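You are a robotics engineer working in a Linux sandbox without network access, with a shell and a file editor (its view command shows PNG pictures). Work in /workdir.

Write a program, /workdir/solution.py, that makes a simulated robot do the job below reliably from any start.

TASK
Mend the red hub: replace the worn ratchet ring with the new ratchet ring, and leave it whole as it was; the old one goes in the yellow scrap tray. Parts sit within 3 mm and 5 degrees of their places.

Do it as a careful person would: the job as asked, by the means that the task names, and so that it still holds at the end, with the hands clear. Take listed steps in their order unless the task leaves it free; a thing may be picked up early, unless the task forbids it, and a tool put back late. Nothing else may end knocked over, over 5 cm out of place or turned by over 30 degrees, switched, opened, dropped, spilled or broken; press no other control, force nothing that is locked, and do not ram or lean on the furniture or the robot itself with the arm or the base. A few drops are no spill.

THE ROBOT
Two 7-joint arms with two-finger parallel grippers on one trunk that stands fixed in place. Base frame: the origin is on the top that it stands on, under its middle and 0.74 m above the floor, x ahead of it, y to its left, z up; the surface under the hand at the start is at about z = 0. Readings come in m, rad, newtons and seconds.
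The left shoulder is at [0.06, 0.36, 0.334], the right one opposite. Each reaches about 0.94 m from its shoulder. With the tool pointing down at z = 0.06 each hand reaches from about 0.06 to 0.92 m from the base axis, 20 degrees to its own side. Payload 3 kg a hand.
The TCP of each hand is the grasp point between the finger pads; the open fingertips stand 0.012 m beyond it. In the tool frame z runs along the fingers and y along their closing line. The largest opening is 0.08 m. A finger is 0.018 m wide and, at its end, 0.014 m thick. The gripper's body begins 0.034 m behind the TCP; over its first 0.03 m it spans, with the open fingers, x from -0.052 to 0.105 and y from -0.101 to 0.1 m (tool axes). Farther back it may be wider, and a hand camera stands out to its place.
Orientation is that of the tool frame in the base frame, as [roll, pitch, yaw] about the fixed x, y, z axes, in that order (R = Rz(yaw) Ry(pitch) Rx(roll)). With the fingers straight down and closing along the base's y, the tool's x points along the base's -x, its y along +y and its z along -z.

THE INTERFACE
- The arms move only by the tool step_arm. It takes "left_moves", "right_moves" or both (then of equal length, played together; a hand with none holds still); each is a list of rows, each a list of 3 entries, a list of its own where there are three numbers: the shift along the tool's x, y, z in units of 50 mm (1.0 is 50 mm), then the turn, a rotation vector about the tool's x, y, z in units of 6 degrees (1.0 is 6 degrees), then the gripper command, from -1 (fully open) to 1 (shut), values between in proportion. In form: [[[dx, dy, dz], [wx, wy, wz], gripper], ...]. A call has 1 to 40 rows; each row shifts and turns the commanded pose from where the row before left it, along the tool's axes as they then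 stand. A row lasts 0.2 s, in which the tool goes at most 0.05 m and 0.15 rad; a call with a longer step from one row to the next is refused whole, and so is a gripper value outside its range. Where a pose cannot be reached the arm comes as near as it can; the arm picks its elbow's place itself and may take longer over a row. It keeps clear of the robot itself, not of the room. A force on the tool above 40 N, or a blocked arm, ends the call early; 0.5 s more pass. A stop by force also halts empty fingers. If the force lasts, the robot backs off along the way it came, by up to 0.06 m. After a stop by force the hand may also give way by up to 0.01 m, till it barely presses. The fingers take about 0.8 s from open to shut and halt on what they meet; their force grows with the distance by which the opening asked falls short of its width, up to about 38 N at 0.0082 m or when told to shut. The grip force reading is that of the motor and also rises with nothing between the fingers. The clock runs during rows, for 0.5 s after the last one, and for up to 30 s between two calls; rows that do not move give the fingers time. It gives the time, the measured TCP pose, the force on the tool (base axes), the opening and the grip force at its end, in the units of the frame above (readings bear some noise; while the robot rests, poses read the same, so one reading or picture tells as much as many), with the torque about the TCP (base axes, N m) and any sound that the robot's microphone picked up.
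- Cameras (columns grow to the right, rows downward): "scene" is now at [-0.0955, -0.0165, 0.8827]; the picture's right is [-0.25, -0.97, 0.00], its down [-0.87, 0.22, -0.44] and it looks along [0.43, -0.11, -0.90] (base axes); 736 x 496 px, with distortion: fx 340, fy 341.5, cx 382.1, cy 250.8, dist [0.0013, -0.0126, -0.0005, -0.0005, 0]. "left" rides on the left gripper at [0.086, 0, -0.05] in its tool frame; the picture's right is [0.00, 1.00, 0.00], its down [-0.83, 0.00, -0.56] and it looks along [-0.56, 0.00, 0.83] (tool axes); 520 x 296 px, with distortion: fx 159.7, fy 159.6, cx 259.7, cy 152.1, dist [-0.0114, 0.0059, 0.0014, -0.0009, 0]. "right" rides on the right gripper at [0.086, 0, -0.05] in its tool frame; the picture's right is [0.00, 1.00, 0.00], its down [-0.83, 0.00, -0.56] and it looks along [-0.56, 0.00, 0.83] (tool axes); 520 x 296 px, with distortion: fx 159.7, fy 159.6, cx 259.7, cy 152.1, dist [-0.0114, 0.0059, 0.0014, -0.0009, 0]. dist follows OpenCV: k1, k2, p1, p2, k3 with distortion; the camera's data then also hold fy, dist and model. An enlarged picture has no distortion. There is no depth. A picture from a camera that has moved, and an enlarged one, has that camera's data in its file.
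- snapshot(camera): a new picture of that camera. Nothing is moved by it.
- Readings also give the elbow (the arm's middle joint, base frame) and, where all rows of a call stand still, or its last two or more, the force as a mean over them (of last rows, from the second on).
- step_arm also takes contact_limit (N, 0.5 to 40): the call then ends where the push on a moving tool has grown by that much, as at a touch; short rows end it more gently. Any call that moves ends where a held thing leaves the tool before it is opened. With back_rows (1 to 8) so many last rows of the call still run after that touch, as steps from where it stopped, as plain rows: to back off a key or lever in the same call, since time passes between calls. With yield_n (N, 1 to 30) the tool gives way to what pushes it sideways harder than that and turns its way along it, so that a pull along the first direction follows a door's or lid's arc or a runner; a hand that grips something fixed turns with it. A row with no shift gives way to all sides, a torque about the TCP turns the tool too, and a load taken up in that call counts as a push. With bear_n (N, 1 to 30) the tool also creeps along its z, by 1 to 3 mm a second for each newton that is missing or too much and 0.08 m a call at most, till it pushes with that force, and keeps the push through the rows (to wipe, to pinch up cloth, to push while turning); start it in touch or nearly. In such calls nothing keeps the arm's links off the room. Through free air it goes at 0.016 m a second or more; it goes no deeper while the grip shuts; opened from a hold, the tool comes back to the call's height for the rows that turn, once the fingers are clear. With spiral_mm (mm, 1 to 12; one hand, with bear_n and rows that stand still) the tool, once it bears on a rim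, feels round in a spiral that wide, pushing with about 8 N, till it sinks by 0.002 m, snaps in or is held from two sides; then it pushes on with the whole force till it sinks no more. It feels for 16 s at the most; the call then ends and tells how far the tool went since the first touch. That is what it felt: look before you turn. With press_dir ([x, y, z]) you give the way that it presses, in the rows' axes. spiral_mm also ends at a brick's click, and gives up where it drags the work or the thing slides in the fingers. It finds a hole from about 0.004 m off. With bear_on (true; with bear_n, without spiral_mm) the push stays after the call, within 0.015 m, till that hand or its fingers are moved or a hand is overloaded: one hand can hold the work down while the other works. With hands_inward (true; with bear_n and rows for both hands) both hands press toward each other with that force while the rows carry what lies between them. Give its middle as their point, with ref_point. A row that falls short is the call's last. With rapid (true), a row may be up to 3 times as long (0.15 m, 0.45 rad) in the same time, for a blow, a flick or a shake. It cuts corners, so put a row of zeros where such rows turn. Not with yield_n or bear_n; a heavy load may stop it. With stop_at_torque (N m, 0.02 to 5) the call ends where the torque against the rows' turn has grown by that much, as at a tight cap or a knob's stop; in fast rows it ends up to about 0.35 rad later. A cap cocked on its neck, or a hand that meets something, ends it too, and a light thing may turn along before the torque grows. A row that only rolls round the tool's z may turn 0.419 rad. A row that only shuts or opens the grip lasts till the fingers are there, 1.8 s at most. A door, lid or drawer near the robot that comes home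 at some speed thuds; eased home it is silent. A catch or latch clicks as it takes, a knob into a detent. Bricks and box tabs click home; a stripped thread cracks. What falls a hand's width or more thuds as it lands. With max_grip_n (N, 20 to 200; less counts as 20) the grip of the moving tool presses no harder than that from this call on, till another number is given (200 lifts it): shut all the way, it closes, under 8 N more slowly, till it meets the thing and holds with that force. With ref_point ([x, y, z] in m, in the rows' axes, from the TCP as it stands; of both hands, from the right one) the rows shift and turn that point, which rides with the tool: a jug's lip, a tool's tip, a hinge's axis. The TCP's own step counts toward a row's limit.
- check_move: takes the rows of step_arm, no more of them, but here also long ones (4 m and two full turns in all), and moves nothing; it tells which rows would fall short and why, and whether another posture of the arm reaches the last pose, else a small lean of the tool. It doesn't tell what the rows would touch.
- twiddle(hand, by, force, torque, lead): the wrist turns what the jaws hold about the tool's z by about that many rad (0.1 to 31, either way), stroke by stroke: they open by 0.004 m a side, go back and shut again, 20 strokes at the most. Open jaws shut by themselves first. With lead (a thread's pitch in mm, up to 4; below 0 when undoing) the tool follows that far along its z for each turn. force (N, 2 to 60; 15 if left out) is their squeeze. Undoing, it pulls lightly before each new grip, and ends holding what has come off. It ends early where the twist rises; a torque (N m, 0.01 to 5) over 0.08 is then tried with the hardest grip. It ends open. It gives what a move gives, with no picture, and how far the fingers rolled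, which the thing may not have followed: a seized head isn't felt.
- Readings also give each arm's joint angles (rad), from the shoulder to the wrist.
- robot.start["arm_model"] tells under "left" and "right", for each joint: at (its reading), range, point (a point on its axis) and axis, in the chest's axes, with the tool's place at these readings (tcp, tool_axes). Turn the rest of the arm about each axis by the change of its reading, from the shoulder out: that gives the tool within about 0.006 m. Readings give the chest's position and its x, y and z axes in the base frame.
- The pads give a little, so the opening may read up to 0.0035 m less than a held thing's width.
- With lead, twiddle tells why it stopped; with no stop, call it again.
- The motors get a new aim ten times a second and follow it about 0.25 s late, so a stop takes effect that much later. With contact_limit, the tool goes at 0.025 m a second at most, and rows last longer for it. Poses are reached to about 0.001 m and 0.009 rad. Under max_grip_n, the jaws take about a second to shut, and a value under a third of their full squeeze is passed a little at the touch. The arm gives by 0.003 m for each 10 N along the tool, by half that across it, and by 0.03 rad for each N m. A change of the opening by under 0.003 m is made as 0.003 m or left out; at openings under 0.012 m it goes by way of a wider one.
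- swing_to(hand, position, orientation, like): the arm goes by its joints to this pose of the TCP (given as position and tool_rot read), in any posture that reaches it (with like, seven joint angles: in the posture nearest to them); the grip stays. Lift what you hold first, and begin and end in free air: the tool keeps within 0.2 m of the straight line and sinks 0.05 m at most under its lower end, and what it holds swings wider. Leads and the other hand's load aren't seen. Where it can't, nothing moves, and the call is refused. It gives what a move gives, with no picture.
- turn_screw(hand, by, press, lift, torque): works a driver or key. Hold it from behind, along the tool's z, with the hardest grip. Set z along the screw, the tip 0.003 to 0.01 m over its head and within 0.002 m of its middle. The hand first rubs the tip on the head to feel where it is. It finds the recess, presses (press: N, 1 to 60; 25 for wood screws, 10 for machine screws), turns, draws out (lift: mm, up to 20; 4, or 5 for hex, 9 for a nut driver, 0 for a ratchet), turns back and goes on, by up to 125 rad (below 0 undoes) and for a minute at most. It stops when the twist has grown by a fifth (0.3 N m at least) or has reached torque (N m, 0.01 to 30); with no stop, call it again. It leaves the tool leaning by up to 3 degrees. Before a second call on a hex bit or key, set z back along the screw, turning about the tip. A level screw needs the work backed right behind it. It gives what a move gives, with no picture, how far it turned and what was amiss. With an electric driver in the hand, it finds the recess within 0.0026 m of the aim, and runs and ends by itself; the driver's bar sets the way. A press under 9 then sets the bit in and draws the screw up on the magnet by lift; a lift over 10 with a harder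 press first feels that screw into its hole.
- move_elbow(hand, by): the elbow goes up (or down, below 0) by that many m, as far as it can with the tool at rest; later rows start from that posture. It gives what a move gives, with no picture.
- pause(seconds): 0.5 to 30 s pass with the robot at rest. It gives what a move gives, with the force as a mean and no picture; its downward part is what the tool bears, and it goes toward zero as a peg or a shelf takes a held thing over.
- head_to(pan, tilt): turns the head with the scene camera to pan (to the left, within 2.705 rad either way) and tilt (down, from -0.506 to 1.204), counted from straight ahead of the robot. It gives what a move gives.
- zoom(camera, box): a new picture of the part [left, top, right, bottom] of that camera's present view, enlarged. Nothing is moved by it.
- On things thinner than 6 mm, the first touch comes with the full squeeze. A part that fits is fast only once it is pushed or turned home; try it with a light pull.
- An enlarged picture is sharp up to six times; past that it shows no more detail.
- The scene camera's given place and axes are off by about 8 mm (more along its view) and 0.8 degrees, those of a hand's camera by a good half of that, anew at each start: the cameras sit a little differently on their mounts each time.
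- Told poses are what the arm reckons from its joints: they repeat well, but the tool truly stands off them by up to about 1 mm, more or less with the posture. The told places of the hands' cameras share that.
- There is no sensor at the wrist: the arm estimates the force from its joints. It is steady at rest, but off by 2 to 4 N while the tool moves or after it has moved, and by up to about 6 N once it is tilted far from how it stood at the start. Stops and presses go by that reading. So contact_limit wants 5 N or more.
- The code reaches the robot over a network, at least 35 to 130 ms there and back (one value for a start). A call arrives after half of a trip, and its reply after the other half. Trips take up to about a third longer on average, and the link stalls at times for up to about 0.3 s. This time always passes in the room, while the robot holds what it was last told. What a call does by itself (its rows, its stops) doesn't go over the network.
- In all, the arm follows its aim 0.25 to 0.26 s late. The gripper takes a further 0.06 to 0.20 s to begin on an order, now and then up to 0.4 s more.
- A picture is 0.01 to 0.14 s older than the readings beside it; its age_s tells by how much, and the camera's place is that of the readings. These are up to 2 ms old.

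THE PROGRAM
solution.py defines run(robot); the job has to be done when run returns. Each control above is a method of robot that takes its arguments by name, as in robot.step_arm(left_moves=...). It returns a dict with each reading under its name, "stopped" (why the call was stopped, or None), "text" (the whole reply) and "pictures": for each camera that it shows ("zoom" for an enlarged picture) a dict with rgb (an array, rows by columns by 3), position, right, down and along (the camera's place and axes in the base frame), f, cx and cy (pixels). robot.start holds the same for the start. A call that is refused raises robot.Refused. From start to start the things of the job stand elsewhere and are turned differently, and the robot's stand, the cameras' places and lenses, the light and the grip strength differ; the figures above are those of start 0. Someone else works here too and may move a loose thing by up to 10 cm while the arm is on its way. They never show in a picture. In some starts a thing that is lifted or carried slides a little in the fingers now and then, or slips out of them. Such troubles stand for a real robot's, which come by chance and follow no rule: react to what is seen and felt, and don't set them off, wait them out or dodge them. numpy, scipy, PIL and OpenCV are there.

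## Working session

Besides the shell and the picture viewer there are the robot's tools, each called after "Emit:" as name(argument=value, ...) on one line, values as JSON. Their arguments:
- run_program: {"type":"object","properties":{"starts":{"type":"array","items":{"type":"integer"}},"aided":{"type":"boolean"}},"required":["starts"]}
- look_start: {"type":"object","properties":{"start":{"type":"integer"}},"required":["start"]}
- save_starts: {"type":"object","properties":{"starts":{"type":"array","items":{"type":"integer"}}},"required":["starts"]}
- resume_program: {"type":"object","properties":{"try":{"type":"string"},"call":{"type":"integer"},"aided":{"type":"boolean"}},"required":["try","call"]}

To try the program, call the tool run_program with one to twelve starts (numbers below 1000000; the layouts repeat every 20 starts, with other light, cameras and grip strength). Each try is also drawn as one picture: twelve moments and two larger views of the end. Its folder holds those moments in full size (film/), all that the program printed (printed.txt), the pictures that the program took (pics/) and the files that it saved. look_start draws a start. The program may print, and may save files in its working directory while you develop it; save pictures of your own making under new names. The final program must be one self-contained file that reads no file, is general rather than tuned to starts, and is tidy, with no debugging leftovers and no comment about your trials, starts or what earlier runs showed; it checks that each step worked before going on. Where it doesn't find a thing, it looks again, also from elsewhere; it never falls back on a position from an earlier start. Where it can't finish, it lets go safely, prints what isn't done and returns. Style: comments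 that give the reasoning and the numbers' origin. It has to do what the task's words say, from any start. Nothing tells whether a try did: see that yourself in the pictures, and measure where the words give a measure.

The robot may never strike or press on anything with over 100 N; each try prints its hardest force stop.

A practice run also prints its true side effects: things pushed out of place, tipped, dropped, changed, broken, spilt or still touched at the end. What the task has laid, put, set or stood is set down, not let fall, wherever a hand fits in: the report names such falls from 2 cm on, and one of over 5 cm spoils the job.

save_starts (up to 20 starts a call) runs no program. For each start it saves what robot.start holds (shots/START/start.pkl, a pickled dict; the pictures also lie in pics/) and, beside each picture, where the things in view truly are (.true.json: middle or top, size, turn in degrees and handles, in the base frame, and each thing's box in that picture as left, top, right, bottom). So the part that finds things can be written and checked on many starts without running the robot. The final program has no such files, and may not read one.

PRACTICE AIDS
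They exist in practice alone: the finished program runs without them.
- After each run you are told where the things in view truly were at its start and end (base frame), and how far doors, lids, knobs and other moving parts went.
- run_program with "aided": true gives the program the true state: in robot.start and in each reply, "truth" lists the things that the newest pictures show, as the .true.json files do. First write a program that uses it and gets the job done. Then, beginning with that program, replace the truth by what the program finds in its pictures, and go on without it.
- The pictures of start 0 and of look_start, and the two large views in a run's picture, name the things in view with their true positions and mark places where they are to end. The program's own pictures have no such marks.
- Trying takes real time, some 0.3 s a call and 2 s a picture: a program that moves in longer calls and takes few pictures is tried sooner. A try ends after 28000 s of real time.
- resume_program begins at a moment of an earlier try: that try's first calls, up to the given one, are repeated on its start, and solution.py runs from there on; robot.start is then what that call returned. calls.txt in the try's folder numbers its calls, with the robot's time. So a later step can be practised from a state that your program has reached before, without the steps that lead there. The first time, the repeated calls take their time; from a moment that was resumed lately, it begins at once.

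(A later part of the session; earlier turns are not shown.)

```bash
cd /workdir && cat src/h_job.py
```

```text
# ---------------------------------------------------------------- the job

# Margins of fingers and hand: on the way, and at a grip where there is room or not.
WIDE, ROOMY, TIGHT = (20 * MM, 24 * MM), (8 * MM, 24 * MM), (0, 8 * MM)
ABOVE_HUB = 0.22        # TCP height from which the hub is looked at


class Job:
    def __init__(self, robot):
        self.robot = robot
        self.readings = dict(robot.start)
        self.arms = [Arm(robot, side, self.readings) for side in ("left", "right")]
        self.arm = None         # the arm that is out; the other one is parked
        self.bench = Bench([arm.shoulder for arm in self.arms])
        self.parts = self.cap, self.body, self.spring, self.worn, self.new = make_parts()
        self.new.where = "bench"
        self.hub_yaw = 0.0
        self.wall = 0.6         # no part of an arm goes farther ahead than this
        self.cap_is_fast = False
        self.first_survey = {}
        self.surveyed_around = None
        self.blocked = []       # places that looked bare on the map, but were not

    # Getting about.

    def heights(self, without=None, likely=False):
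        return self.bench.heights([part for part in self.parts if part is not without
                                   and part.pose is not None and not on_axle(part)], likely)

    def held(self):
        return next((part for part in self.parts if part.where == "hand"), None)

    def other(self, arm):
        return next(other for other in self.arms if other is not arm)

    def room(self, arm, heights, margins):
        """The parked arm's shoulder bulges 0.14 m to both sides, over the bench."""
        other, barred = self.other(arm), PLACES[..., 0] > self.wall
        for side in (-0.07, 0.07):
            barred |= away_from(other.shoulder + side * other.behind[:3, 1]) < 0.07
        return Room(np.where(barred, np.float32(2), heights), *margins)

    def route(self, start, goal, room):
        """The least height at which the arm can cross from start to goal, and its joint
        angles along that way: short swings, so that it keeps to what was checked."""
        arm, part = self.arm, self.held()
        load = finger_points(arm.opening)
        if part:
            load = np.vstack([load, carry(part.in_hand, part.corners())])

        def clear(joints):
            tool = arm.forward(joints)[0]
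            hand = np.vstack([carry(tool, HAND), arm.link_points(joints)])
            return not room.overlap(carry(tool, load) - [0, 0, 20 * MM], hand).any()

        low, high = sorted((start[2, 3], goal[2, 3]))
        # A far end may be in reach only lower down; then the way slopes.
        for z in np.r_[np.arange(high, 0.56, 0.02), np.arange(high - 0.03, low, -0.03), low]:
            first, last = (shift(z=max(z - pose[2, 3], 0)) @ pose for pose in (start, goal))
            ends = [arm.solve(first), arm.solve(last)]
            if ends[0] is None and gap(arm.tool, first)[0] < MM:
                ends[0] = arm.reading("joint angles")
            if ends[0] is None or ends[1] is None or z > goal[2, 3] and not arm.can_sink(goal, z):
                continue
            sweep = abs(ends[1] - ends[0]) @ [0.8, 0.7, 0.4, 0.5, 0.25, 0.25, 0.12]   # lever arms
            if all(map(clear, np.linspace(*ends, int(sweep / 0.02) + 2))):
                return z, np.linspace(*ends, int(sweep / 0.4) + 2)[1:]
        return None

    def way_to(self, goal):
        """The routes to goal: direct, or else by way of the open air over the bench's
        middle, or else passing closer to things. None if there is no way."""
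        arm = self.arm
        if arm.solve(goal) is not None:
            heights = self.heights()
            first, last = (shift(*arm.home - pose[:3, 3]) @ pose for pose in (arm.tool, goal))
            plumb = hand_down(arm.home)
            detours = [], [plumb], [first, last], [first, plumb], [plumb, last]
            for margins, stops in itertools.product((WIDE, TIGHT), detours):
                room, poses = self.room(arm, heights, margins), [arm.tool, *stops, goal]
                legs = (self.route(*ends, room) for ends in itertools.pairwise(poses))
                legs = list(itertools.takewhile(bool, legs))
                if len(legs) == len(poses) - 1:
                    return legs
        return None

    def climb(self, z):
        """Straight up to this height. Under the other arm's shoulder the robot halts;
        the hand is above everything on the bench by then, and first moves out sideways."""
        arm = self.arm
        for _ in range(3):
            if z > arm.tool[2, 3] + MM and arm.rise(z - arm.tool[2, 3], 25 * MM):
                return False
            if arm.tool[2, 3] > z - 10 * MM:
                return True
            out = arm.tool[:2, 3] - self.other(arm).shoulder[:2]
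            if norm(out) > 0.25 or arm.tool[2, 3] < 0.15:
                break
            arm.step(arm.rows(shift(*0.025 * out / norm(out)) @ arm.tool, 3 * MM), contact_limit=TOUCH)
        return False

    def travel(self, goal):
        """Up, across and down to goal. False if the arm does not get there."""
        arm, legs = self.arm, self.way_to(goal)
        if legs is None:
            return False
        for z, swings in legs:
            if not (self.climb(z) and all(arm.swing(joints) for joints in swings)):
                return False
        if gap(arm.tool, goal)[0] > 5 * MM:
            if not arm.can_go(goal) or arm.step(arm.rows(goal, 25 * MM)):
                return False
        return gap(arm.tool, goal)[0] < 10 * MM

    def approach(self, tool, opening, part):
        """To the height HOVER over this grip on the bench: quickly as far as it is
        sure to be clear, and from there on by feel."""
        arm, hover = self.arm, shift(z=HOVER) @ tool
        joints = arm.solve(hover)
        depth = self.room(arm, self.heights(without=part), TIGHT).overlap(
            carry(hover, finger_points(opening)),
            np.vstack([carry(hover, HAND), arm.link_points(joints)])).max()
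        over = depth + 25 * MM if depth else 0
        if not (self.travel(shift(z=over) @ hover) and arm.can_go(tool)):
            return False
        if self.held() is None:
            arm.open_to(opening)
        if over and arm.lower(hover) > 3 * MM:
            arm.rise(HOVER)
            return False
        return True

    def park(self):
        arm = self.arm
        arm.parked = arm.parked or self.travel(arm.aside) and arm.swing(arm.solve(arm.behind))
        return arm.parked

    def use(self, arm):
        if arm is not self.arm:
            if self.arm and not self.park():
                raise Stuck(f"the {self.arm.side} arm cannot get out of the way")
            self.arm = arm
        if arm.parked:
            arm.parked = not arm.swing(arm.solve(arm.aside))
        if not arm.pad_views:
            # Over the middle of the bench, with light things behind the black pads.
            for yaw in (0, -0.6, 0.6):
                if self.travel(hand_down(arm.home, yaw, 25 * DEG)) and arm.find_mount():
                    arm.grey = bench_grey(arm.tiles())
                    return
            raise Stuck(f"the {arm.side} camera does not show its own fingers")

    def fitting(self, arm, tools, openings, heights, margins=(ROOMY, TIGHT)):
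        """The numbers of those tool poses that the arm can take and has room for."""
        given = set()
        for margin in margins:
            room = self.room(arm, heights, margin)
            for number, (tool, opening) in enumerate(zip(tools, np.resize(openings, len(tools)))):
                fingers = carry(tool, finger_points(opening))
                if number in given or room.overlap(fingers, carry(tool, HAND)).any():
                    continue
                joints = arm.solve(tool)
                if (joints is not None and not room.overlap(hand=arm.link_points(joints)).any()
                        and arm.can_sink(tool, ABOVE_HUB)):
                    given.add(number)
                    yield number

    def heights_at_axle(self):
        """On the axle the fingers pass close by the hub, as the holds provide."""
        heights = self.heights()
        heights[away_from(self.bench.hub[:3, 3]) < 0.033] = 0.108
        return heights

    def hub_hand(self, z, yaw=0.0):
        return hand_down((*self.bench.hub[:2, 3], z), self.hub_yaw + yaw)

    # Finding things.

    def survey(self, around):
        """Look down on the bench from five sides of this place, and map it."""
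        arm, stations = self.arm, {}
        for offset in (-0.12, 0.13), (0.11, 0.13), (0, 0), (0.11, -0.13), (-0.12, -0.13):
            # At a tilt of 18 degrees the tiles reach from the robot's feet to the leaflets.
            # The same poses as at first are preferred, so that the pictures can be compared.
            for yaw in sorted(SPINS[::3], key=lambda yaw: (offset, yaw) not in self.first_survey):
                tool = hand_down((*(around + offset), 0.48), yaw, 18 * DEG) @ shift(-0.086, 0, 0.05)
                if self.travel(tool):
                    stations[offset, yaw] = arm.tiles()
                    break
        if not stations:
            raise Stuck("the arm cannot get over the bench")
        arm.grey = bench_grey(views_of(stations))
        for view in views_of(stations):
            view.grey = arm.grey
        return stations

    def hub_sightings(self):
        """Places where the head's camera sees something like the hub, best first."""
        width, height = self.robot.start["pictures"]["scene"]["rgb"].shape[1::-1]
        for pan in (0, -0.5, 0.5):
            self.robot.head_to(pan=pan, tilt=1.15)
            box = [0.2 * width, 0.15 * height, 0.8 * width, 0.75 * height]
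            picture = self.robot.zoom(camera="scene", box=box)["pictures"]["zoom"]
            view = View(picture, camera_pose(picture))
            view.grey = bench_grey([view])
            dbg('scene', [(p, hub_likeness([view])[cell_of(p)]) for p in peaks(hub_likeness([view]), 0.08, 0.1)])  #D
            likeness = hub_likeness([view]) * (PLACES[..., 0] < self.wall - 0.15)
            yield from itertools.islice(peaks(likeness, 0.08, 0.15), 2)

    def find_hub(self):
        """Roughly with the head's camera, better from above, and finely close up."""
        for place in self.hub_sightings():
            # An arm works best about half a metre from its shoulder.
            self.arms.sort(key=lambda arm: abs(norm(place - arm.shoulder[:2]) - 0.5))
            self.use(self.arms[0])
            self.first_survey = self.survey(place)
            likeness = hub_likeness(views_of(self.first_survey)) * (away_from(place) < 0.06)
            dbg('survey hub', likeness.max(), PLACES[np.unravel_index(likeness.argmax(), CELLS)])  #D
            if likeness.max() < 0.4:
                continue
            self.surveyed_around = place
            self.bench.hub = shift(*next(peaks(likeness, 0.08, 0)))
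            self.bench.survey(self.first_survey)
            tools = [hand_down((*self.bench.hub[:2, 3], AXLE_TOP - PALM), yaw) for yaw in SPINS]
            for number in self.fitting(self.arm, tools, OPEN, self.heights_at_axle()):
                if (self.travel(shift(z=ABOVE_HUB - tools[number][2, 3]) @ tools[number])
                        and self.arm.can_go(tools[number])):
                    self.hub_yaw = SPINS[number]
                    break
            if self.measure_whole_hub():
                self.wall = self.bench.hub[0, 3] + 0.38     # the room's is 0.44 m behind the hub
                for part in (self.cap, self.body, self.spring, self.worn):
                    part.pose, part.near = self.seat(part), self.bench.hub[:2, 3]
                return
        raise Stuck("no red hub was found")

    def seat(self, part):
        return self.bench.hub @ shift(z=part.seat) @ turn(z=self.hub_yaw)

    def look_at_hub(self, yaw=0.0):
        if not self.travel(self.hub_hand(ABOVE_HUB, yaw)):
            return None
        outline = np.vstack([ring_of(29 * MM, 0.105), ring_of(15 * MM, 0.18)])
        return self.arm.look_at(carry(self.bench.hub, outline), 10 * MM)

    def measure_whole_hub(self):
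        """Fit the hub as seen from three sides. That also shows the camera's tilt,
        which the short pads alone leave uncertain by some 0.4 degrees."""
        arm = self.arm
        shape = Shape(HUB.sections[0] / MM,
                      *[(p.shape.sections[0] + [0, p.seat]) / MM for p in (self.body, self.cap)])
        views = [view for view in map(self.look_at_hub, (0.9, -0.9, 0)) if view]
        if not views:
            return False
        moves = grid(span(12 * MM, MM), span(12 * MM, MM), [0])
        hub, _ = seek(shape, views, [self.bench.hub], moves, [MM, MM, MM, 1e-4], blur=MM)
        edges = [edges_seen(shape, hub, view, None) for view in views]

        def model(numbers):
            mount, pose = arm.told_mount @ nudge(numbers[:6]), shift(*numbers[6:]) @ hub
            return arm.pad_model(mount) + [(view, inv(view.tool @ mount) @ pose, *e)
                                           for view, e in zip(views, edges)]

        error = inv(arm.told_mount) @ arm.mount
        numbers = fit(model, np.r_[error[:3, 3], rotvec(error), 0, 0, 0],
                      MOUNT_SPREAD + [2 * MM] * 3, reaches=(4, 3, 3, 2, 2), prior=np.zeros(9))
        agreement = np.mean([view.agreement(*rest) for view, *rest in model(numbers)[2:]])
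        dbg('whole hub', agreement, hub[:3, 3] + numbers[6:], numbers[:6] * 1000, rotvec(error) * 1000)  #D
        if agreement < 0.3:
            return False
        arm.mount = arm.told_mount @ nudge(numbers[:6])
        self.bench.hub = shift(*hub[:3, 3] + numbers[6:])
        for view in views_of(self.first_survey) + views:
            view.camera = view.tool @ arm.mount
        self.bench.survey(self.first_survey)
        for view in views:
            self.bench.refine(view)
        return True

    def measure_axle(self):
        """The bare axle shows its place best, and from the very posture that threads it."""
        self.use(self.arms[0])
        view = self.look_at_hub()
        if view:
            moves = grid(span(2 * MM, 0.5 * MM), span(2 * MM, 0.5 * MM), [0])
            hub, agreement = seek(HUB, [view], [self.bench.hub], moves, [MM, MM, 0.3 * MM, 1e-4])
            dbg('axle', agreement, hub[:3, 3], (hub - self.bench.hub)[:3, 3] * 1000)  #D
            if agreement > 0.4:
                self.bench.hub = shift(*hub[:3, 3])
                return
        raise Stuck("the axle is not bare")

    def check(self, part, pose, within=10 * MM):
        """Look whether the part is about at this pose on the bench; note how it truly is."""
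        view = self.arm.look_at(carry(pose, part.corners()), within + 15 * MM)
        moves = grid(span(within, MM), span(within, MM), [0])
        found, agreement = seek(part.shape, [view], [pose], moves, [MM, MM, 0.2 * MM, 0.3 * DEG],
                                self.bench.hub, blur=0.7 * MM)
        part.pose, part.near = None, pose[:2, 3]
        if shows(part, found, agreement, [view], least=0.4):
            part.pose = right_way(part, found, [view])
        return part.pose is not None

    def check_axle(self, part):
        """Look whether the part is on the axle, and whether it sits home there."""
        views = [self.look_at_hub()]
        seat = self.seat(part)
        if not views[0]:
            raise Stuck("the arm cannot get over the hub")
        play = LOOSE * (part is self.cap)
        moves = grid(span(1.5 * MM, 0.5 * MM), span(1.5 * MM, 0.5 * MM), np.arange(-MM, 1.5 * MM + play, MM))
        costs = [0.03 * norm(moves, axis=1) / MM]
        pose, agreement = seek(part.shape, views, [seat], moves, [0.5 * MM] * 3 + [DEG],
                               self.bench.hub, costs)
        off = (pose - seat)[:3, 3]
        dbg('   seat', part.name, off * 1000)  #D
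        if (shows(part, pose, agreement, views, self.bench.hub, part.least) and lean(pose) < 3.5 * DEG
                and norm(off[:2]) < 2.5 * MM and -1.5 * MM < off[2] < 1.5 * MM + play):
            part.pose, part.where = shift(*off[:2]) @ seat, "hub"
            return True
        # Not home. It may hang anywhere up the axle, also askew: that takes two views.
        views += [view for view in [self.look_at_hub(1.2) or self.look_at_hub(-1.2)] if view]
        askew = [turn(*np.array([np.cos(a), np.sin(a)]) * tip * DEG)
                 for tip in (12, 25) for a in np.arange(8) * np.pi / 4]
        guesses = [shift(z=z - part.seat) @ seat @ part.middle @ tipped @ inv(part.middle)
                   for z in np.arange(part.seat + 4 * MM, AXLE_TOP + 5 * MM, 10 * MM)
                   for tipped in [np.eye(4), *askew]]
        moves = grid(span(3 * MM, 1.5 * MM), span(3 * MM, 1.5 * MM), span(5 * MM, MM))
        pose, agreement = seek(part.shape, views, guesses, moves, [MM] * 3 + [3 * DEG],
                               self.bench.hub, blur=0.7 * MM, tries=6)
        found = shows(part, pose, agreement, views, self.bench.hub, part.least)
        part.pose, part.where = (pose, "axle") if found else (None, "bench")
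        return found

    def inspect(self, part, place, sides=2, least=0.45):
        """Look whether the part lies at this place, and how."""
        for arm in sorted(self.arms, key=lambda arm: arm is not self.arm):
            views = list(itertools.islice(self.close_ups(arm, place), sides))
            if views:
                return self.identify(part, place, views, least)
        return False

    def close_ups(self, arm, place):
        """Pictures of this place from different sides, as near as there is room."""
        taken = []
        for z in (0.08, 0.14, 0.22, 0.37):
            # Back from the place, so that it shows 35 degrees off the vertical.
            back = min(0.7 * (z + 0.05) - 0.086, 0.07)
            tools = [shift(*place) @ turn(z=yaw) @ hand_down((-back, 0, z)) for yaw in SPINS]
            for number in self.fitting(arm, tools, OPEN, self.heights(), [ROOMY]):
                tool = tools[number]
                if (any(gap(tool, other)[1] < 70 * DEG for other in taken)
                        or self.hidden(np.r_[place, 0.01], (tool @ arm.mount)[:3, 3])):
                    continue
                self.use(arm)
                if self.travel(tool):
                    arm.open_to(OPEN)
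                    view = arm.look_at([[*place, 0.01]], 0.055)
                    self.bench.refine(view)
                    taken.append(tool)
                    yield view

    def hidden(self, point, eye):
        """Whether the hub or a part stands in the line of sight from eye to this point."""
        way = np.linspace(point, eye, 40)[3:]
        things = [(self.bench.hub, 0.04, 0.18)]
        things += [(part.pose @ part.middle, part.shape.radius + 5 * MM, part.height + 5 * MM)
                   for part in self.parts if part.pose is not None and part.where == "bench"]
        return any(((norm(way[:, :2] - pose[:2, 3], axis=1) < radius) & (way[:, 2] < top)).any()
                   for pose, radius, top in things if norm(point[:2] - pose[:2, 3]) > 0.015)

    def identify(self, part, place, views, least):
        """Fit the part as standing, as lying on its side, and as propped up by something.
        The likelier ways get a head start, as the others fit more by chance. One
        picture tells too little about those. On its side, the body's foot tips it by 4 degrees."""
        ways = [((0, 180), np.arange(0, 21, 2), 0.5, 0.08),
                ((94 if part is self.body else 90,), [-1, 0, 1, 3, 5, 7], 3, 0.03),
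                ((15, 30, 45, 60, 75, 110, 135, 160), [-0.5, 1.5], 4, 0)]
        steps, fits = span(12 * MM, MM), []
        for tips, levels, tipping, head_start in ways if len(views) > 1 else ways[:1]:
            moves, poses = grid(steps, steps, np.array(levels) * MM), resting_poses(part, place, tips)
            pose, agreement = seek(part.shape, views, poses, moves, [MM, MM, 0.5 * MM, tipping * DEG],
                                   costs=[0.004 * moves[:, 2] / MM] * len(poses), blur=0.3 * MM, tries=8)
            fits.append((agreement + head_start, agreement, pose))
        dbg('   identify', len(views), *['%.2f/%.0f' % (f[1], lean(f[2]) / DEG) for f in fits])  #D
        _, agreement, pose = max(fits, key=lambda entry: entry[0])
        if not shows(part, pose, agreement, views, least=least):
            return False
        pose = right_way(part, pose, views)
        part.pose, part.near = levelled(pose) if lean(pose) < 6 * DEG else pose, place
        part.where = "tray" if part is self.worn and self.in_tray(part) else "bench"
        self.bench.forget((pose @ part.middle)[:3, 3], part.shape.radius + 8 * MM)
        return True

    def find_new_ring(self):
        """Other things are yellow too, but only the ring has the edges of one."""
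        def likeness(place):
            near = [view for view in views if view.holds(view.project([*place, 0]), 15)]
            moves = grid(span(8 * MM, MM), span(8 * MM, MM), [0])
            return seek(RING, near, [shift(*place)], moves, [MM, MM, 0.2 * MM, 1e-4])[1] if near else 0

        for attempt in range(3):
            stations = self.resurvey() if attempt else self.first_survey
            views = views_of(stations)
            yellow = blobs(mean_of(views, [coloured(view, "gold") for view in views], 5 * MM), RING.radius)
            places = itertools.islice(peaks(yellow * (PLACES[..., 0] < self.wall - 0.05), 0.04, 0.03), 15)
            places = sorted(places, key=likeness, reverse=True)
            dbg('ring', [(p, likeness(p)) for p in places[:4]])  #D
            least = 0.7 - 0.25 * attempt
            if any(likeness(place) > least and self.inspect(self.new, place) for place in places[:3]):
                return
        raise Stuck("the new ring was not found")

    def resurvey(self):
        stations = self.survey(self.surveyed_around)
        self.bench.survey(stations)
        for part in self.parts:
            if part.pose is not None and part.where == "bench":
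                self.bench.forget(part.pose[:3, 3], part.shape.radius + 8 * MM)
        return stations

    def search_bench(self, part):
        """Look closely where the bench has changed since the start: most where that is in
        the part's colour and near where it was lost. A fallen part rolls some 0.3 m."""
        pairs = [pair for key, views in self.resurvey().items()
                 for pair in zip(views, self.first_survey.get(key, []))]
        if not pairs:
            return False
        news = [changed(view, before) * (0.4 + 0.6 * coloured(view, part.colour)) for view, before in pairs]
        merit = blobs(mean_of([view for view, _ in pairs], news, part.height / 2, 3), part.shape.radius)
        merit *= cv2.dilate((self.heights() > 0).astype(np.uint8), disc(2))
        merit *= away_from(self.bench.hub[:3, 3]) > 0.02
        merit /= 1 + (away_from(part.near) / 0.3) ** 2
        for other in self.parts:
            if other.pose is not None:
                merit[away_from((other.pose @ other.middle)[:3, 3]) < other.shape.radius + 8 * MM] *= 0.2
        dbg('likely', part.name, ' '.join('(%.3f,%.3f)%.2f' % (*p, merit[cell_of(p)]) for p in itertools.islice(peaks(merit, 0.03, 0.02), 5)))  #D
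        # Print on a leaflet can agree with a part by 0.5, but it has not changed by 0.2.
        return any(self.inspect(part, place, least=max(0.38, 0.7 - merit[cell_of(place)]))
                   for place in itertools.islice(peaks(merit, 0.03, 0.07), 4))

    def search(self, part):
        """First where it was last, unless looking there first has just led nowhere."""
        print(f"looking for the {part.name}")
        looks = [self.search_bench, self.check_axle]
        if on_axle(part) and part.searches % 2 == 0:
            looks.reverse()
        part.searches += 1
        for look in looks:
            self.use(self.arms[0])
            if look(part):
                return
        raise Trouble(f"the {part.name} was not found")
```

```bash
cd /workdir && cat src/i_job2.py; cat dev/t.sh; cat dev/modern.py; cat dev/ed.py
```

```text
    # Taking and putting.

    def ways_in(self, part, arms):
        """Arms and grips for the part, the best first. Where the map leaves no room
        at all it may only be too cautious, so the least cramped grips come last."""
        if on_axle(part):
            heights, choices = self.heights_at_axle(), [[end_grips(part, part.pose)]]
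        else:
            heights = self.heights(without=part, likely=True)
            choices = [useful_grips(part, part.pose), spare_grips(part, part.pose)]
        chances = []
        for arm, grips in (pair for families in choices for pair in itertools.product(arms, families)):
            tools = [tool for tool, _ in grips]
            openings = [breadth(part, inv(tool) @ part.pose) + SLACK for tool in tools]
            for number in itertools.islice(self.fitting(arm, tools, openings, heights), 4):
                yield arm, *grips[number]
            chances += [(arm, *pair) for pair in zip(grips, openings)]

        doubts = []
        rooms = {arm: [self.room(arm, heights, margins) for margins in (TIGHT, (0, 0))] for arm in arms}
        for arm, (tool, tilt), opening in chances:
            joints = arm.solve(tool)
            if joints is None:
                continue
            fingers = carry(tool, finger_points(opening))
            hand = np.vstack([carry(tool, HAND), arm.link_points(joints)])
            near, inside = (room.overlap(fingers, hand) for room in rooms[arm])
            if near.any() and inside.max() < 25 * MM and arm.can_sink(tool, ABOVE_HUB):
                doubts.append((np.count_nonzero(near) + 2000 * inside.sum(), arm, tool, tilt))
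        for doubt in sorted(doubts, key=lambda doubt: doubt[0])[:8]:
            yield doubt[1:]

    def take(self, part, arms):
        """Grip the part and lift it clear."""
        if on_axle(part):
            self.use(self.arms[0])
            arms = self.arms[:1]
            if not self.check_axle(part):
                raise Trouble(f"the {part.name} is not on the hub")
        planned, part.square = part.pose, on_axle(part) or lean(part.pose) < STANDING
        for attempt, (arm, tool, part.tilt) in enumerate(self.ways_in(part, arms)):
            dbg('   grip', part.name, arm.side, tool[:3, 3], np.degrees([np.pi - lean(tool), part.tilt]))  #D
            self.use(arm)
            widest = breadth(part, inv(tool) @ planned)
            if on_axle(part):
                if not (self.travel(shift(z=ABOVE_HUB - tool[2, 3]) @ tool) and arm.can_go(tool)):
                    continue
                arm.open_to(widest + SLACK)
            elif not self.approach(tool, widest + SLACK, part):
                continue
            elif not self.check(part, part.pose):
                raise Trouble(f"the {part.name} is no longer where it was")
            elif gap(part.pose, planned)[1] > 90 * DEG:
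                raise Trouble(f"the {part.name} lies the other way round")
            # Where the fingers keep meeting something, a shallower grip has to do.
            if arm.lower(self.off_the_axle(part.pose @ inv(planned) @ tool)) < min(2 + attempt, 5) * MM:
                break
            arm.rise(HOVER)
            part.pose = planned
        else:
            part.pose = None        # a fresh map may show more room
            raise Trouble(f"the {part.name} lies where no hand can grip it")

        arm.open_to(0)
        part.in_hand, part.gripped = inv(arm.tool) @ part.pose, min(arm.opening, part.width)
        # The pads give, so the opening reads up to 3.5 mm under the width. A fallen part
        # may be taken by its faces, and the body by its foot, which is 5 mm wider.
        narrowest = part.width if abs(part.in_hand[1, 2]) < 0.3 else min(part.width, part.height)
        if not narrowest - 4.5 * MM < arm.opening < widest + (2 if part.square else 6) * MM:
            self.let_go(part)
            raise Trouble(f"the fingers missed the {part.name}")
        part.in_hand[1, 3] -= (part.in_hand @ part.middle)[1, 3]    # the jaws have centred it
        way = AXLE_TOP + 15 * MM - part.pose[2, 3] if on_axle(part) else 20 * MM
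        part.pose, part.where = None, "hand"
        # The cap takes up to 25 N, for which the arm stretches by 8 mm: so slowly at first.
        if arm.rise(14 * MM, 2 * MM) or arm.rise(way - 8 * MM):
            raise Trouble(f"the {part.name} does not come free")

    def off_the_axle(self, tool):
        """Raised, if the gripper's body would otherwise come down on the axle's top."""
        if norm((tool - self.bench.hub)[:2, 3]) > 0.02:
            return tool
        top = carry(inv(tool) @ self.bench.hub, ring_of(6.1 * MM, AXLE_TOP))
        return shift(z=max(0, (top[:, 2].min() + PALM - MM) / tool[2, 2])) @ tool

    def let_go(self, part):
        """Open, and draw the hand straight up and off the part."""
        self.arm.open_to(max(self.arm.opening, part.width) + SLACK)
        # A slip is reported late, when the hand has gone on by a few centimetres.
        part.where = "axle" if norm((self.arm.tool - self.bench.hub)[:2, 3]) < 0.07 else "bench"
        part.pose, part.near = None, self.arm.tool[:2, 3]
        self.arm.rise(HOVER, 8 * MM)

    def measure_in_hand(self, part):
        """See how the part sits in the fingers now; it may have slid or tipped."""
        arm = self.arm
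        pose = arm.tool @ part.in_hand
        if arm.opening > part.gripped - 4 * MM:
            view = arm.look_at(carry(pose, part.corners()), 9 * MM)
            slides = grid(span(8 * MM, 0.5 * MM), span(0.5 * MM, 0.5 * MM), span(13 * MM, 0.5 * MM))
            tips = span(24 * DEG, 4 * DEG)
            middle = shift(*(part.in_hand @ part.middle)[:3, 3])
            guesses = [arm.tool @ middle @ turn(y=tip) @ inv(middle) @ part.in_hand for tip in tips]
            # Depth shows only faintly in one view, so no change is assumed without cause.
            costs = [0.006 * abs(slides[:, 0]) / MM + 0.002 * abs(slides[:, 2]) / MM
                     + 0.003 * abs(tip) / DEG for tip in tips]
            pose, agreement = seek(part.shape, [view], guesses, slides @ arm.tool[:3, :3].T,
                                   [0.7 * MM] * 3 + [DEG], costs=costs, blur=0.2 * MM)
            dbg('   in hand', (inv(arm.tool) @ pose - part.in_hand)[:3, 3] * 1000, rotvec(inv(arm.tool) @ pose @ inv(part.in_hand)) / DEG)  #D
            if shows(part, pose, agreement, [view]):
                # Along the line of sight, the picture is no surer than what was expected.
                pose, sight = inv(arm.tool) @ pose, arm.mount[:3, 3] - middle[:3, 3]
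                deeper = (pose @ part.middle - middle)[:3, 3] @ sight / norm(sight)
                part.in_hand = shift(*-np.clip(deeper / 2, -MM, MM) * sight / norm(sight)) @ pose
                return True
            return False
        raise Trouble(f"the {part.name} is no longer in the fingers")

    def spots(self):
        """Bare places on the bench, the best first: roomy, about 13 cm from the hub,
        and not so near the robot's own body that the arm is cramped."""
        room = cv2.distanceTransform((self.heights() == 0).astype(np.uint8), cv2.DIST_L2, 5) * CELL
        merit = 1 + 3 * np.minimum(room, 0.055) - 0.6 * abs(away_from(self.bench.hub[:3, 3]) - 0.13)
        for place, wanted in [(np.zeros(2), 0.24)] + [(arm.shoulder, 0.3) for arm in self.arms]:
            merit -= (wanted - away_from(place)).clip(0)
        for place in self.blocked:
            merit[away_from(place) < 0.03] = 0
        return list(itertools.islice(peaks(merit * (room > 0.03), 0.03, 0), 100))

    def set_down(self, part, places, level, taker=None):
        """Set the held part down at the best of these places, on a surface this high; if a
        taker is named, so that this arm has a useful grip on it. False if there is no way."""
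        arm = self.arm
        yaw = np.arctan2(-arm.tool[0, 1], arm.tool[1, 1])

        def tool_for(place, spin, tip):
            pose = hand_down((0, 0, 0), yaw + spin, part.tilt + tip) @ part.in_hand
            if part.square and not tip:
                pose = levelled(pose)
            pose = shift(*place - (pose @ part.middle)[:2, 3]) @ pose
            return part.rested(pose, level) @ inv(part.in_hand)

        def settled(pose):
            return part.rested(levelled(pose) if lean(pose) < part.topples else pose, level)

        heights, opening = self.heights(likely=True), part.width + SLACK
        resting = settled(tool_for(np.zeros(2), 0, 0) @ part.in_hand)
        grips = [tool for family in useful_grips(part, resting) for tool, _ in family]

        @functools.cache
        def handy(x, y, spin):
            tools = [shift(x, y) @ turn(z=spin) @ tool for tool in grips]
            # Turning a part takes much room, and it may roll a little first.
            margins = [TIGHT if lean(resting) < STANDING else ROOMY]
            return next(self.fitting(taker, tools, opening, heights, margins), -1) >= 0

        def ways_down():
            """A flat part may be set down on its edge, for more room or more reach."""
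            for tip in TILTS[abs(TILTS) <= max(part.topples - 40 * DEG, 0) * part.square]:
                choices = [(place, spin, tip) for place in places for spin in SPINS]
                tools = [tool_for(*choice) for choice in choices]
                numbers = (number for number in self.fitting(arm, tools, opening, heights) if not taker
                           or handy(*choices[number][0], choices[number][1] * (lean(resting) > STANDING)))
                for number in itertools.islice(numbers, 4):
                    yield tools[number], choices[number]

        for tool, choice in ways_down():
            dbg('   down', part.name, arm.side, tool[:3, 3], np.degrees([part.tilt, choice[2]]))  #D
            if not self.approach(tool, opening, part):
                continue
            if not self.still_free(part, choice[0], level):
                self.give_up(choice[0], "something has moved")
            self.measure_in_hand(part)
            # Aimed 3 mm too deep, so that it is the touch that ends the way.
            if arm.lower(shift(z=-3 * MM) @ tool_for(*choice)) > 12 * MM:
                arm.rise(HOVER)
                self.give_up(choice[0], "something is in the way")
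            pose = arm.tool @ part.in_hand
            arm.rise(0.7 * MM)
            self.let_go(part)
            part.where = "bench"
            self.check(part, settled(pose), 10 * MM if lean(pose) < 5 * DEG else 20 * MM)
            return True
        return False

    def give_up(self, place, why):
        """This place cannot be used, so the map is wrong and has to be made anew."""
        self.blocked.append(place)
        self.resurvey()
        raise Trouble(f"{why} where the {self.held().name} was to go")

    def still_free(self, part, place, level):
        """Someone else works here too, so a place is looked at just before it is used."""
        patch = np.vstack([ring_of(radius * MM, level) for radius in (6, 12, 18, 24)]) + [*place, 0]
        view = self.arm.look_at(patch, 20 * MM)
        pixels = view.project(patch)
        load = view.project(carry(self.arm.tool @ part.in_hand, part.corners()))
        pixels = pixels[pixels[:, 1] < load[:, 1].min() - 10]
        wanted = coloured(view, "gold") if level else plain(view, 2).astype(np.float32)
        dbg('   free', len(pixels), sample(wanted, pixels[None]).mean() if len(pixels) else -1)  #D
        return not len(pixels) or sample(wanted, pixels[None]).mean() > 0.9

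    def in_tray(self, part):
        """Whether the part has yellow all round it, as the tray may have been moved."""
        around = ring_of(part.shape.radius + 7 * MM, TRAY_FLOOR) + [*part.pose[:2, 3], 0]
        view = self.arm.look_at(around, 10 * MM)
        dbg('   in tray', sample(coloured(view, "gold"), view.project(around)[None]).mean())  #D
        return sample(coloured(view, "gold"), view.project(around)[None]).mean() > 0.7

    def tray_places(self):
        """Places well inside the tray, as it stands now, the middle first."""
        if self.bench.tray is None:
            self.resurvey()
        if self.bench.tray is None:
            raise Stuck("no yellow tray was found")
        depth = self.bench.tray.depth(PLACES)
        return list(peaks(depth, 0.01, 0.032))

    def thread(self, part):
        """Lower the held part over the axle to its seat, and let go of it there.
        False if it is held at a tilt for which the hand has no room at the hub."""
        arm = self.arm

        def tool_for(z, spin):
            pose = hand_down((0, 0, 0), self.hub_yaw + spin, part.tilt) @ part.in_hand
            pose = shift(*(self.bench.hub - pose)[:3, 3] + [0, 0, z]) @ levelled(pose)
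            return pose @ inv(part.in_hand)

        tools = [tool_for(part.seat, spin) for spin in SPINS]
        for number in self.fitting(arm, tools, part.width + SLACK, self.heights_at_axle(), [TIGHT]):
            if self.travel(tool_for(AXLE_TOP + 28 * MM, SPINS[number])):
                break
        else:
            return False
        spin = SPINS[number]
        for _ in range(3):
            self.measure_in_hand(part)
            home = self.off_the_axle(tool_for(part.seat - MM, spin))
            arm.lower(tool_for(AXLE_TOP + 3 * MM, spin))
            self.slide_on(home, 2.5 * MM + LOOSE * (part is self.cap))
            dbg('   thread', part.name, (arm.tool - home)[:3, 3] * 1000)  #D
            if (arm.tool @ part.in_hand)[2, 3] < AXLE_TOP - 4 * MM:
                break
            arm.rise(28 * MM)       # it stands on the axle's top: measure again
        else:
            raise Trouble(f"the {part.name} does not go over the axle")
        self.let_go(part)
        self.check_axle(part)
        return True

    def slide_on(self, home, near):
        """Down the axle till the hand is this near home. Its bevels take up about 1 mm
        of error, at some 12 N; where the part stops on a rim, it is tried all round."""
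        arm = self.arm
        for aside in [np.zeros(3)] * 2 + list(ring_of(1.2 * MM, 0, 6)[[0, 3, 1, 5, 2, 4]]):
            left = arm.tool[2, 3] - home[2, 3]
            if left < near:
                return
            if aside.any():
                arm.step(arm.rows(shift(*aside[:2], left + 1.5 * MM) @ home, 3 * MM))
            if not arm.rise(home[2, 3] - arm.tool[2, 3], 2 * MM, contact_limit=14):
                return

    def press_cap(self):
        """Push the cap home with the shut fingers, for a grip can pull it out again as it
        opens. It snaps in at up to about 25 N, and the robot itself stops at 40 N. The arm
        gives by 0.3 mm for each newton, so a step of 1.5 mm adds 5 N at the most."""
        arm, cap = self.arms[0], self.cap
        for _ in range(3):
            self.bring(cap, "hub")
            self.use(arm)
            if not self.travel(self.hub_hand(ABOVE_HUB)):
                raise Stuck("the arm cannot get over the hub")
            arm.open_to(0)
            snaps = arm.heard.count("snap")
            arm.lower(self.hub_hand(cap.seat + cap.height + TIPS - 2 * MM))
            for _ in range(20):
                if arm.heard.count("snap") > snaps or arm.reading("force")[2] > 34:
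                    break
                arm.rise(-1.5 * MM, 0.75 * MM)
            arm.rise(14 * MM, 2 * MM)
            arm.open_to(OPEN)
            self.check_axle(cap)
            # A picture hardly tells loose from fast, but coming loose makes a pop.
            self.cap_is_fast = cap.where == "hub" and arm.heard.rfind("snap") > arm.heard.rfind("pop")
            if self.cap_is_fast:
                return
        raise Stuck("the end cap does not stay home")

    # The order of the work.

    def advance(self, part, goal):
        """Do the next thing that brings this part nearer to its goal."""
        main, other = self.arms
        if part.where != "hand":
            if part.pose is None:
                return self.search(part)
            # The arm that takes it should be one that can also deliver it.
            arms = [other, main] if goal == "tray" and part.relayed else [main, other]
            self.take(part, arms)
        fit_for_axle = part.square and part.tilt in TILTS[:4] and self.arm is main
        if goal == "hub" and fit_for_axle and self.thread(part):
            return
        if goal == "tray" and self.set_down(part, self.tray_places(), TRAY_FLOOR):
            if part.pose is not None and self.in_tray(part):
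                part.where = "tray"
            return
        # By way of the bench it gets a better grip, or comes to the other arm.
        part.relayed = goal == "tray" and self.arm is main
        if not any(self.set_down(part, self.spots(), 0, taker)
                   for taker in (other if part.relayed else main, None)):
            raise Stuck(f"there is no place for the {part.name}")

    def bring(self, part, goal):
        """Step by step till the part is there, or the same trouble has come five times."""
        troubles = collections.Counter()
        for _ in range(30):
            if part.where == goal and part.pose is not None:
                return
            try:
                self.advance(part, goal)
            except Trouble as trouble:
                print(trouble)
                if part.where == "hand" and self.arm.opening < part.gripped - 4 * MM:
                    self.robot.pause(seconds=3)     # it may still be rolling
                    self.let_go(part)
                troubles[str(trouble)] += 1
                if troubles[str(trouble)] == 5:
                    break
        raise Stuck(f"the {part.name} did not get to the {goal}")

    def mend(self):
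        for arm in self.arms:       # back from the wall, before anything is swung
            if arm.tool[0, 3] > 0.46:
                arm.step(arm.rows(shift(x=0.46 - arm.tool[0, 3]) @ arm.tool, 25 * MM))
        for self.arm in self.arms + self.arms[:1]:
            self.park()
        self.arm = None
        self.find_hub()
        self.find_new_ring()
        for part in (self.cap, self.body, self.spring):
            self.bring(part, "bench")
        self.bring(self.worn, "tray")
        self.measure_axle()
        for part in (self.new, self.spring, self.body, self.cap):
            self.bring(part, "hub")
        self.press_cap()
        if not self.inspect(self.worn, self.worn.pose[:2, 3], sides=1):     # someone may have moved it
            self.worn.pose = None
        self.bring(self.worn, "tray")

    def unfinished(self):
        """The steps that are still to do."""
        steps = [] if self.worn.where == "tray" else ["the worn ring has to go in the tray"]
        order = self.new, self.spring, self.body, self.cap
        steps += [f"the {part.name} has to go on the hub"
                  for part in itertools.dropwhile(lambda part: part.where == "hub", order)]
        return steps + ([] if self.cap_is_fast else ["the end cap has to be pressed home"])

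    def leave(self):
        """Put down what is still in the hand, and take the hand away from the work."""
        part = self.held()
        if part:
            with reported("no good place to put it down"):
                self.set_down(part, self.spots(), 0)
        with reported("the hand is not clear"):
            if self.held():         # then straight down, till it stands on whatever is there
                self.arm.rise(-self.arm.tool[2, 3], 2 * MM, contact_limit=TOUCH)
                self.let_go(part)
            if self.arm and not self.park():
                self.arm.rise(HOVER)


@contextlib.contextmanager
def reported(what):
    """Whatever goes wrong is printed, so that the hand can still let go and leave."""
    try:
        yield
    except Exception as reason:
        print(f"{what}: {reason}")
        dbg(traceback.format_exc())  #D


def run(robot):
    job = Job(robot)
    with reported("the job has stopped"):
        job.mend()
        print("The hub is mended, and the worn ring lies in the scrap tray.")
    for step in job.unfinished():
        print(f"Not done: {step}.")
    job.leave()
#!/bin/bash
# t.sh run [from] [to]: terse story with call numbers
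awk -v lo=${2:-0} -v hi=${3:-99999} '{ if ($1 ~ /^[0-9]+$/) {n=$1; if ($0 !~ /stopped/) next; $0="   stop " $3 " " $5 $6 $7 " " $11} if (n>=lo && n<=hi) print n, $0 }' /workdir/runs/$1/out.txt | grep -v " seat \| free \| in hand \|scene \|survey hub\|whole hub\| ring \[(\|in tray\|looking for\|slipped out\| identify [12] \|axle 0" | grep -v "${X:-shows}" | sed 's/np.float[0-9]*//g; s/array//g; s/freehub //; s/end cap/cap/; s/  */ /g; s/\[ /[/g; s/\(\.[0-9][0-9][0-9]\)[0-9]*/\1/g' | cut -c1-${W:-130}
exec(open('/workdir/dev/base.py').read())
def modern(run,stop):
    "replay with the run's own code, then carry the state over to the present code"
    rec,old,g=collect(run,stop)
    G=globals(); G['dbg']=lambda *a:None
    exec(''.join(open(f).read() for f in sorted(glob.glob('/workdir/src/*.py'))),G)
    job=Job(Replay(run,stop))
    job.readings.update(old.readings)
    for k in ('hub_yaw','wall','first_survey','surveyed_around'): setattr(job,k,getattr(old,k))
    job.bench.__dict__.update(old.bench.__dict__)
    job.arms.sort(key=lambda a:[o.side for o in old.arms].index(a.side))
    for a,o in zip(job.arms,old.arms):
        for k in ('mount','pad_views','grey','grip'): setattr(a,k,getattr(o,k))
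        if o is old.arm: job.arm=a
    for p,o in zip(job.parts,old.parts):
        for k in ('pose','near','where','in_hand','tilt','square'): setattr(p,k,getattr(o,k))
    return job
yaw_of=lambda t: round(np.degrees(np.arctan2(-t[0,1],t[1,1])))
def showmap(H,marks=(),lo=(0,-.55),hi=(.65,.25),k=4):
    im=cv2.applyColorMap((np.sqrt(H/.33).clip(0,1)*255).astype('uint8'),cv2.COLORMAP_JET)
    i0,j0=cell_of(lo); i1,j1=cell_of(hi)
    for m in marks: im[cell_of(m)]=255
    cv2.imwrite('/workdir/m.png',cv2.resize(im[i0:i1,j0:j1][::-1,::-1],None,fx=k,fy=k,interpolation=cv2.INTER_NEAREST))
def sub(f,a,b):
    import glob
    f=glob.glob(f'/workdir/src/{f}_*.py')[0]; s=open(f).read()
    assert s.count(a)==1,(f,s.count(a),a[:60]); open(f,'w').write(s.replace(a,b))
def cut(f,a,z,b):
    "replace from a up to (not including) z"
    import glob
    f=glob.glob(f'/workdir/src/{f}_*.py')[0]; s=open(f).read()
    assert s.count(a)==1,(f,s.count(a),a[:60]); i=s.index(a); j=s.index(z,i+len(a)) if z else len(s)
    open(f,'w').write(s[:i]+b+s[j:])
```

Emit:
run_program(starts=[40,41,42,43])

```text
start 40: the program ran to its end; ended at 454 s after 354 calls; force stops 1, the hardest at 44 N; side effects: none; picture: runs/025_start40/film.png
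truly, at the start (base frame, m): new ratchet ring middle [0.217, -0.186, 0.005], turned -24.0 degrees; black freehub body middle [0.31, -0.165, 0.14], turned -90.0 degrees; axle end cap middle [0.31, -0.165, 0.168], turned -90.0 degrees; scrap top [0.42, -0.31, 0.004], turned -90.0 degrees; sprocket cluster middle [0.33, -0.556, 0.072], turned 90.0 degrees; twenty-one-tooth sprocket middle [0.332, -0.475, 0.054], turned 180.0 degrees; nineteen-tooth sprocket middle [0.332, -0.595, 0.05], turned 180.0 degrees; fifteen-tooth sprocket middle [0.33, -0.514, 0.042], turned -90.0 degrees; seventeen-tooth sprocket middle [0.331, -0.435, 0.046], turned 180.0 degrees; hub service leaflet middle [0.611, -0.221, 0.133], turned -85.0 degrees; sprocket holder middle [0.33, -0.515, 0.019], turned -90.0 degrees; bike computer middle [0.49, 0.09, 0.009], turned -90.0 degrees; short silver riser middle [0.38, 0.09, 0.005], turned -90.0 degrees; cassette leaflet middle [0.634, -0.705, 0.133], turned -90.0 degrees
truly, at the end (base frame, m): black freehub body middle [0.31, -0.165, 0.14], turned -90.0 degrees; axle end cap middle [0.31, -0.165, 0.168], turned -92.0 degrees; worn ratchet ring middle [0.415, -0.312, 0.009], turned -90.0 degrees; scrap top [0.42, -0.31, 0.004], turned -90.0 degrees
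The hub is mended, and the worn ring lies in the scrap tray.

start 41: the program ran to its end; ended at 857 s after 538 calls; force stops 0; side effects: none; picture: runs/025_start41/film.png
truly, at the start (base frame, m): new ratchet ring middle [0.362, -0.123, 0.005], turned 10.0 degrees; black freehub body middle [0.26, -0.215, 0.14], turned -90.0 degrees; axle end cap middle [0.26, -0.215, 0.168], turned -90.0 degrees; scrap top [0.37, -0.36, 0.004], turned -90.0 degrees; hub service leaflet middle [0.564, -0.238, 0.133], turned -98.0 degrees; bike computer middle [0.44, 0.04, 0.009], turned -90.0 degrees; seventeen-tooth sprocket middle [0.281, -0.485, 0.046], turned 180.0 degrees; twenty-one-tooth sprocket middle [0.282, -0.525, 0.054], turned 180.0 degrees; sprocket cluster middle [0.28, -0.606, 0.072], turned 90.0 degrees; yellow scrap tray middle [0.37, -0.36, 0.015], turned -90.0 degrees; fifteen-tooth sprocket middle [0.28, -0.565, 0.042], turned -90.0 degrees; short silver riser middle [0.33, 0.04, 0.005], turned -90.0 degrees; nineteen-tooth sprocket middle [0.282, -0.645, 0.05], turned 180.0 degrees; sprocket holder middle [0.28, -0.565, 0.019], turned -90.0 degrees
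truly, at the end (base frame, m): new ratchet ring middle [0.26, -0.216, 0.124], turned 10.0 degrees; black freehub body middle [0.26, -0.215, 0.14], turned -93.0 degrees; axle end cap middle [0.26, -0.215, 0.168], turned -89.0 degrees; worn ratchet ring middle [0.369, -0.358, 0.009], turned -91.0 degrees; scrap top [0.37, -0.366, 0.004], turned -89.0 degrees
the part slipped out of the fingers
looking for the freehub body
looking for the freehub body
The hub is mended, and the worn ring lies in the scrap tray.

start 42: the program ran to its end; ended at 642 s after 466 calls; force stops 0; side effects: none; picture: runs/025_start42/film.png
truly, at the start (base frame, m): new ratchet ring middle [0.433, 0.129, 0.005], turned -129.0 degrees; black freehub body middle [0.31, 0.035, 0.14], turned -90.0 degrees; axle end cap middle [0.31, 0.035, 0.168], turned -90.0 degrees; scrap top [0.42, -0.11, 0.004], turned -90.0 degrees; hub service leaflet middle [0.625, -0.04, 0.133], turned -91.0 degrees; yellow scrap tray middle [0.42, -0.11, 0.015], turned -90.0 degrees; bike computer middle [0.49, 0.29, 0.009], turned -90.0 degrees; seventeen-tooth sprocket middle [0.331, -0.235, 0.046], turned 180.0 degrees; twenty-one-tooth sprocket middle [0.332, -0.275, 0.054], turned 180.0 degrees; grey arm pad middle [0.39, 0.377, 0.011], turned -90.0 degrees; sprocket cluster middle [0.33, -0.356, 0.072], turned 90.0 degrees; short silver riser middle [0.38, 0.29, 0.005], turned -90.0 degrees; fifteen-tooth sprocket middle [0.33, -0.314, 0.042], turned -90.0 degrees
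truly, at the end (base frame, m): new ratchet ring middle [0.31, 0.035, 0.124], turned -143.0 degrees; black freehub body middle [0.31, 0.035, 0.14], turned -103.0 degrees; axle end cap middle [0.31, 0.035, 0.168], turned -89.0 degrees; worn ratchet ring middle [0.417, -0.108, 0.009], turned -90.0 degrees; scrap top [0.42, -0.11, 0.004], turned -90.0 degrees
the new ring is no longer where it was
looking for the new ring
The hub is mended, and the worn ring lies in the scrap tray.

start 43: the program ran to its end; ended at 716 s after 511 calls; force stops 0; side effects: none; picture: runs/025_start43/film.png
truly, at the start (base frame, m): new ratchet ring middle [0.218, -0.089, 0.005], turned -163.0 degrees; black freehub body middle [0.31, -0.215, 0.14], turned -90.0 degrees; axle end cap middle [0.31, -0.215, 0.168], turned -90.0 degrees; scrap top [0.42, -0.36, 0.004], turned -90.0 degrees; hub service leaflet middle [0.636, -0.233, 0.133], turned -91.0 degrees; twenty-one-tooth sprocket middle [0.332, -0.525, 0.054], turned 180.0 degrees; seventeen-tooth sprocket middle [0.331, -0.485, 0.046], turned 180.0 degrees; sprocket cluster middle [0.33, -0.606, 0.072], turned 90.0 degrees; fifteen-tooth sprocket middle [0.33, -0.564, 0.042], turned -90.0 degrees; bike computer middle [0.49, 0.04, 0.009], turned -90.0 degrees; nineteen-tooth sprocket middle [0.332, -0.645, 0.05], turned 180.0 degrees; sprocket holder middle [0.33, -0.565, 0.019], turned -90.0 degrees; short silver riser middle [0.38, 0.04, 0.005], turned -90.0 degrees; yellow scrap tray middle [0.42, -0.36, 0.015], turned -90.0 degrees
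truly, at the end (base frame, m): black freehub body middle [0.31, -0.215, 0.14], turned -90.0 degrees; axle end cap middle [0.31, -0.215, 0.168], turned 33.0 degrees; worn ratchet ring middle [0.419, -0.328, 0.009], turned -150.0 degrees; scrap top [0.42, -0.36, 0.004], turned -90.0 degrees
the part slipped out of the fingers
looking for the end cap
The hub is mended, and the worn ring lies in the scrap tray.
```

```bash
cd /workdir && ls runs | grep 024; X=zzz W=150 dev/t.sh 024_start110 | tail -n 60
```

```text
024_start108
024_start109
024_start110
024_start111
024_start112
024_start113
024_start114
024_start115
207 shows worn ring 0.569 0.696 [0.416 -0.260 0.003] 0.058
213 grip new ring left [0.189 -0.042 0.014 ] [0. 0.]
220 shows new ring 0.701 0.974 [0.189 -0.042 -0.000] 0.029
220 teeth 0.000 0.793
226 stop l [0.189,-0.042,0.040] 0
262 likely new ring (0.184,-0.044)0.36 (0.308,0.004)0.18 (0.436,-0.276)0.08 (0.272,-0.016)0.08 (0.276,0.040)0.07
276 shows new ring 0.775 0.974 [0.185 -0.044 -0.000] 0.108
276 teeth 0.001 0.825
276 ## RIGHT identify new ring [0.1 0.3 -0.9] lean 0 true [0.185, -0.045, 0.005] 0
276 grip new ring left [0.185 -0.044 0.014] [0. 0.]
283 shows new ring 0.71 0.976 [0.185 -0.044 -0.000] 0.016
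283 teeth 0.002 0.797
291 ## DROP new ring [0.244 -0.084 0.215]
329 likely new ring (0.048,-0.104)0.37 (0.308,0.004)0.19 (0.436,-0.276)0.10 (0.396,-0.272)0.07 (0.272,-0.016)0.07
355 shows new ring 0.737 0.827 [0.045 -0.102 0.000] 0.086
355 teeth 0.022 0.864
355 ## RIGHT identify new ring [-0.2 0.7 -0.3] lean 180 true [0.046, -0.103, 0.005] 180
355 grip new ring left [0.047 -0.102 0.016] [45. 45.]
363 shows new ring 0.685 0.660 [0.046 -0.103 0.009] 179.9
363 teeth 0.015 -0.994
363 ## WRONG check new ring [-0. 0. -0.3] lean 0 true [0.046, -0.103, 0.005] 180
363 ## the new ring lies the other way round
363 grip new ring left [0.044 -0.102 0.016] [28. -28.]
371 shows new ring 0.514 0.866 [0.046 -0.103 0.000] 0.109
371 teeth 0.087 0.550
371 ## the new ring lies the other way round
371 grip new ring left [0.048 -0.103 0.016] [45. 45.]
379 shows new ring 0.673 0.619 [0.045 -0.102 0.009] 179.9
379 teeth 0.017 -0.995
379 ## WRONG check new ring [-0.2 0.1 -0.4] lean 0 true [0.046, -0.103, 0.005] 180
379 ## the new ring lies the other way round
379 grip new ring left [0.044 -0.102 0.016] [30. 30.]
383 shows new ring 0.611 0.591 [0.045 -0.102 0. ] 0.038
383 teeth 0.032 0.958
383 ## the new ring lies the other way round
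383 grip new ring left [0.047 -0.103 0.016] [45. 45.]
387 shows new ring 0.684 0.635 [0.045 -0.102 0.009 ] 180
387 teeth 0.013 -0.994
387 ## WRONG check new ring [-0.3 0.2 -0.5] lean 0 true [0.046, -0.103, 0.005] 180
387 ## the new ring lies the other way round
387 ## the job has stopped: the new ring did not get to the hub
387 Traceback (most recent call last):
387 File "solution.py", line 1876, in reported
387 yield
387 File "solution.py", line 1885, in run
387 job.mend()
387 ~~~~~~~~^^
387 File "solution.py", line 1844, in mend
387 self.bring(part, "hub")
387 ~~~~~~~~~~^^^^^^^^^^^^^
387 File "solution.py", line 1828, in bring
387 raise Stuck(f"the {part.name} did not get to the {goal}")
387 <run_path>.Stuck: the new ring did not get to the hub
387 
387 ## Not done: the new ring has to go on the hub.
387 ## Not done: the spring has to go on the hub.
387 ## Not done: the body has to go on the hub.
387 ## Not done: the cap has to go on the hub.
387 ## Not done: the cap has to be pressed home.
397 ## cpu 52.1 calls 398
```

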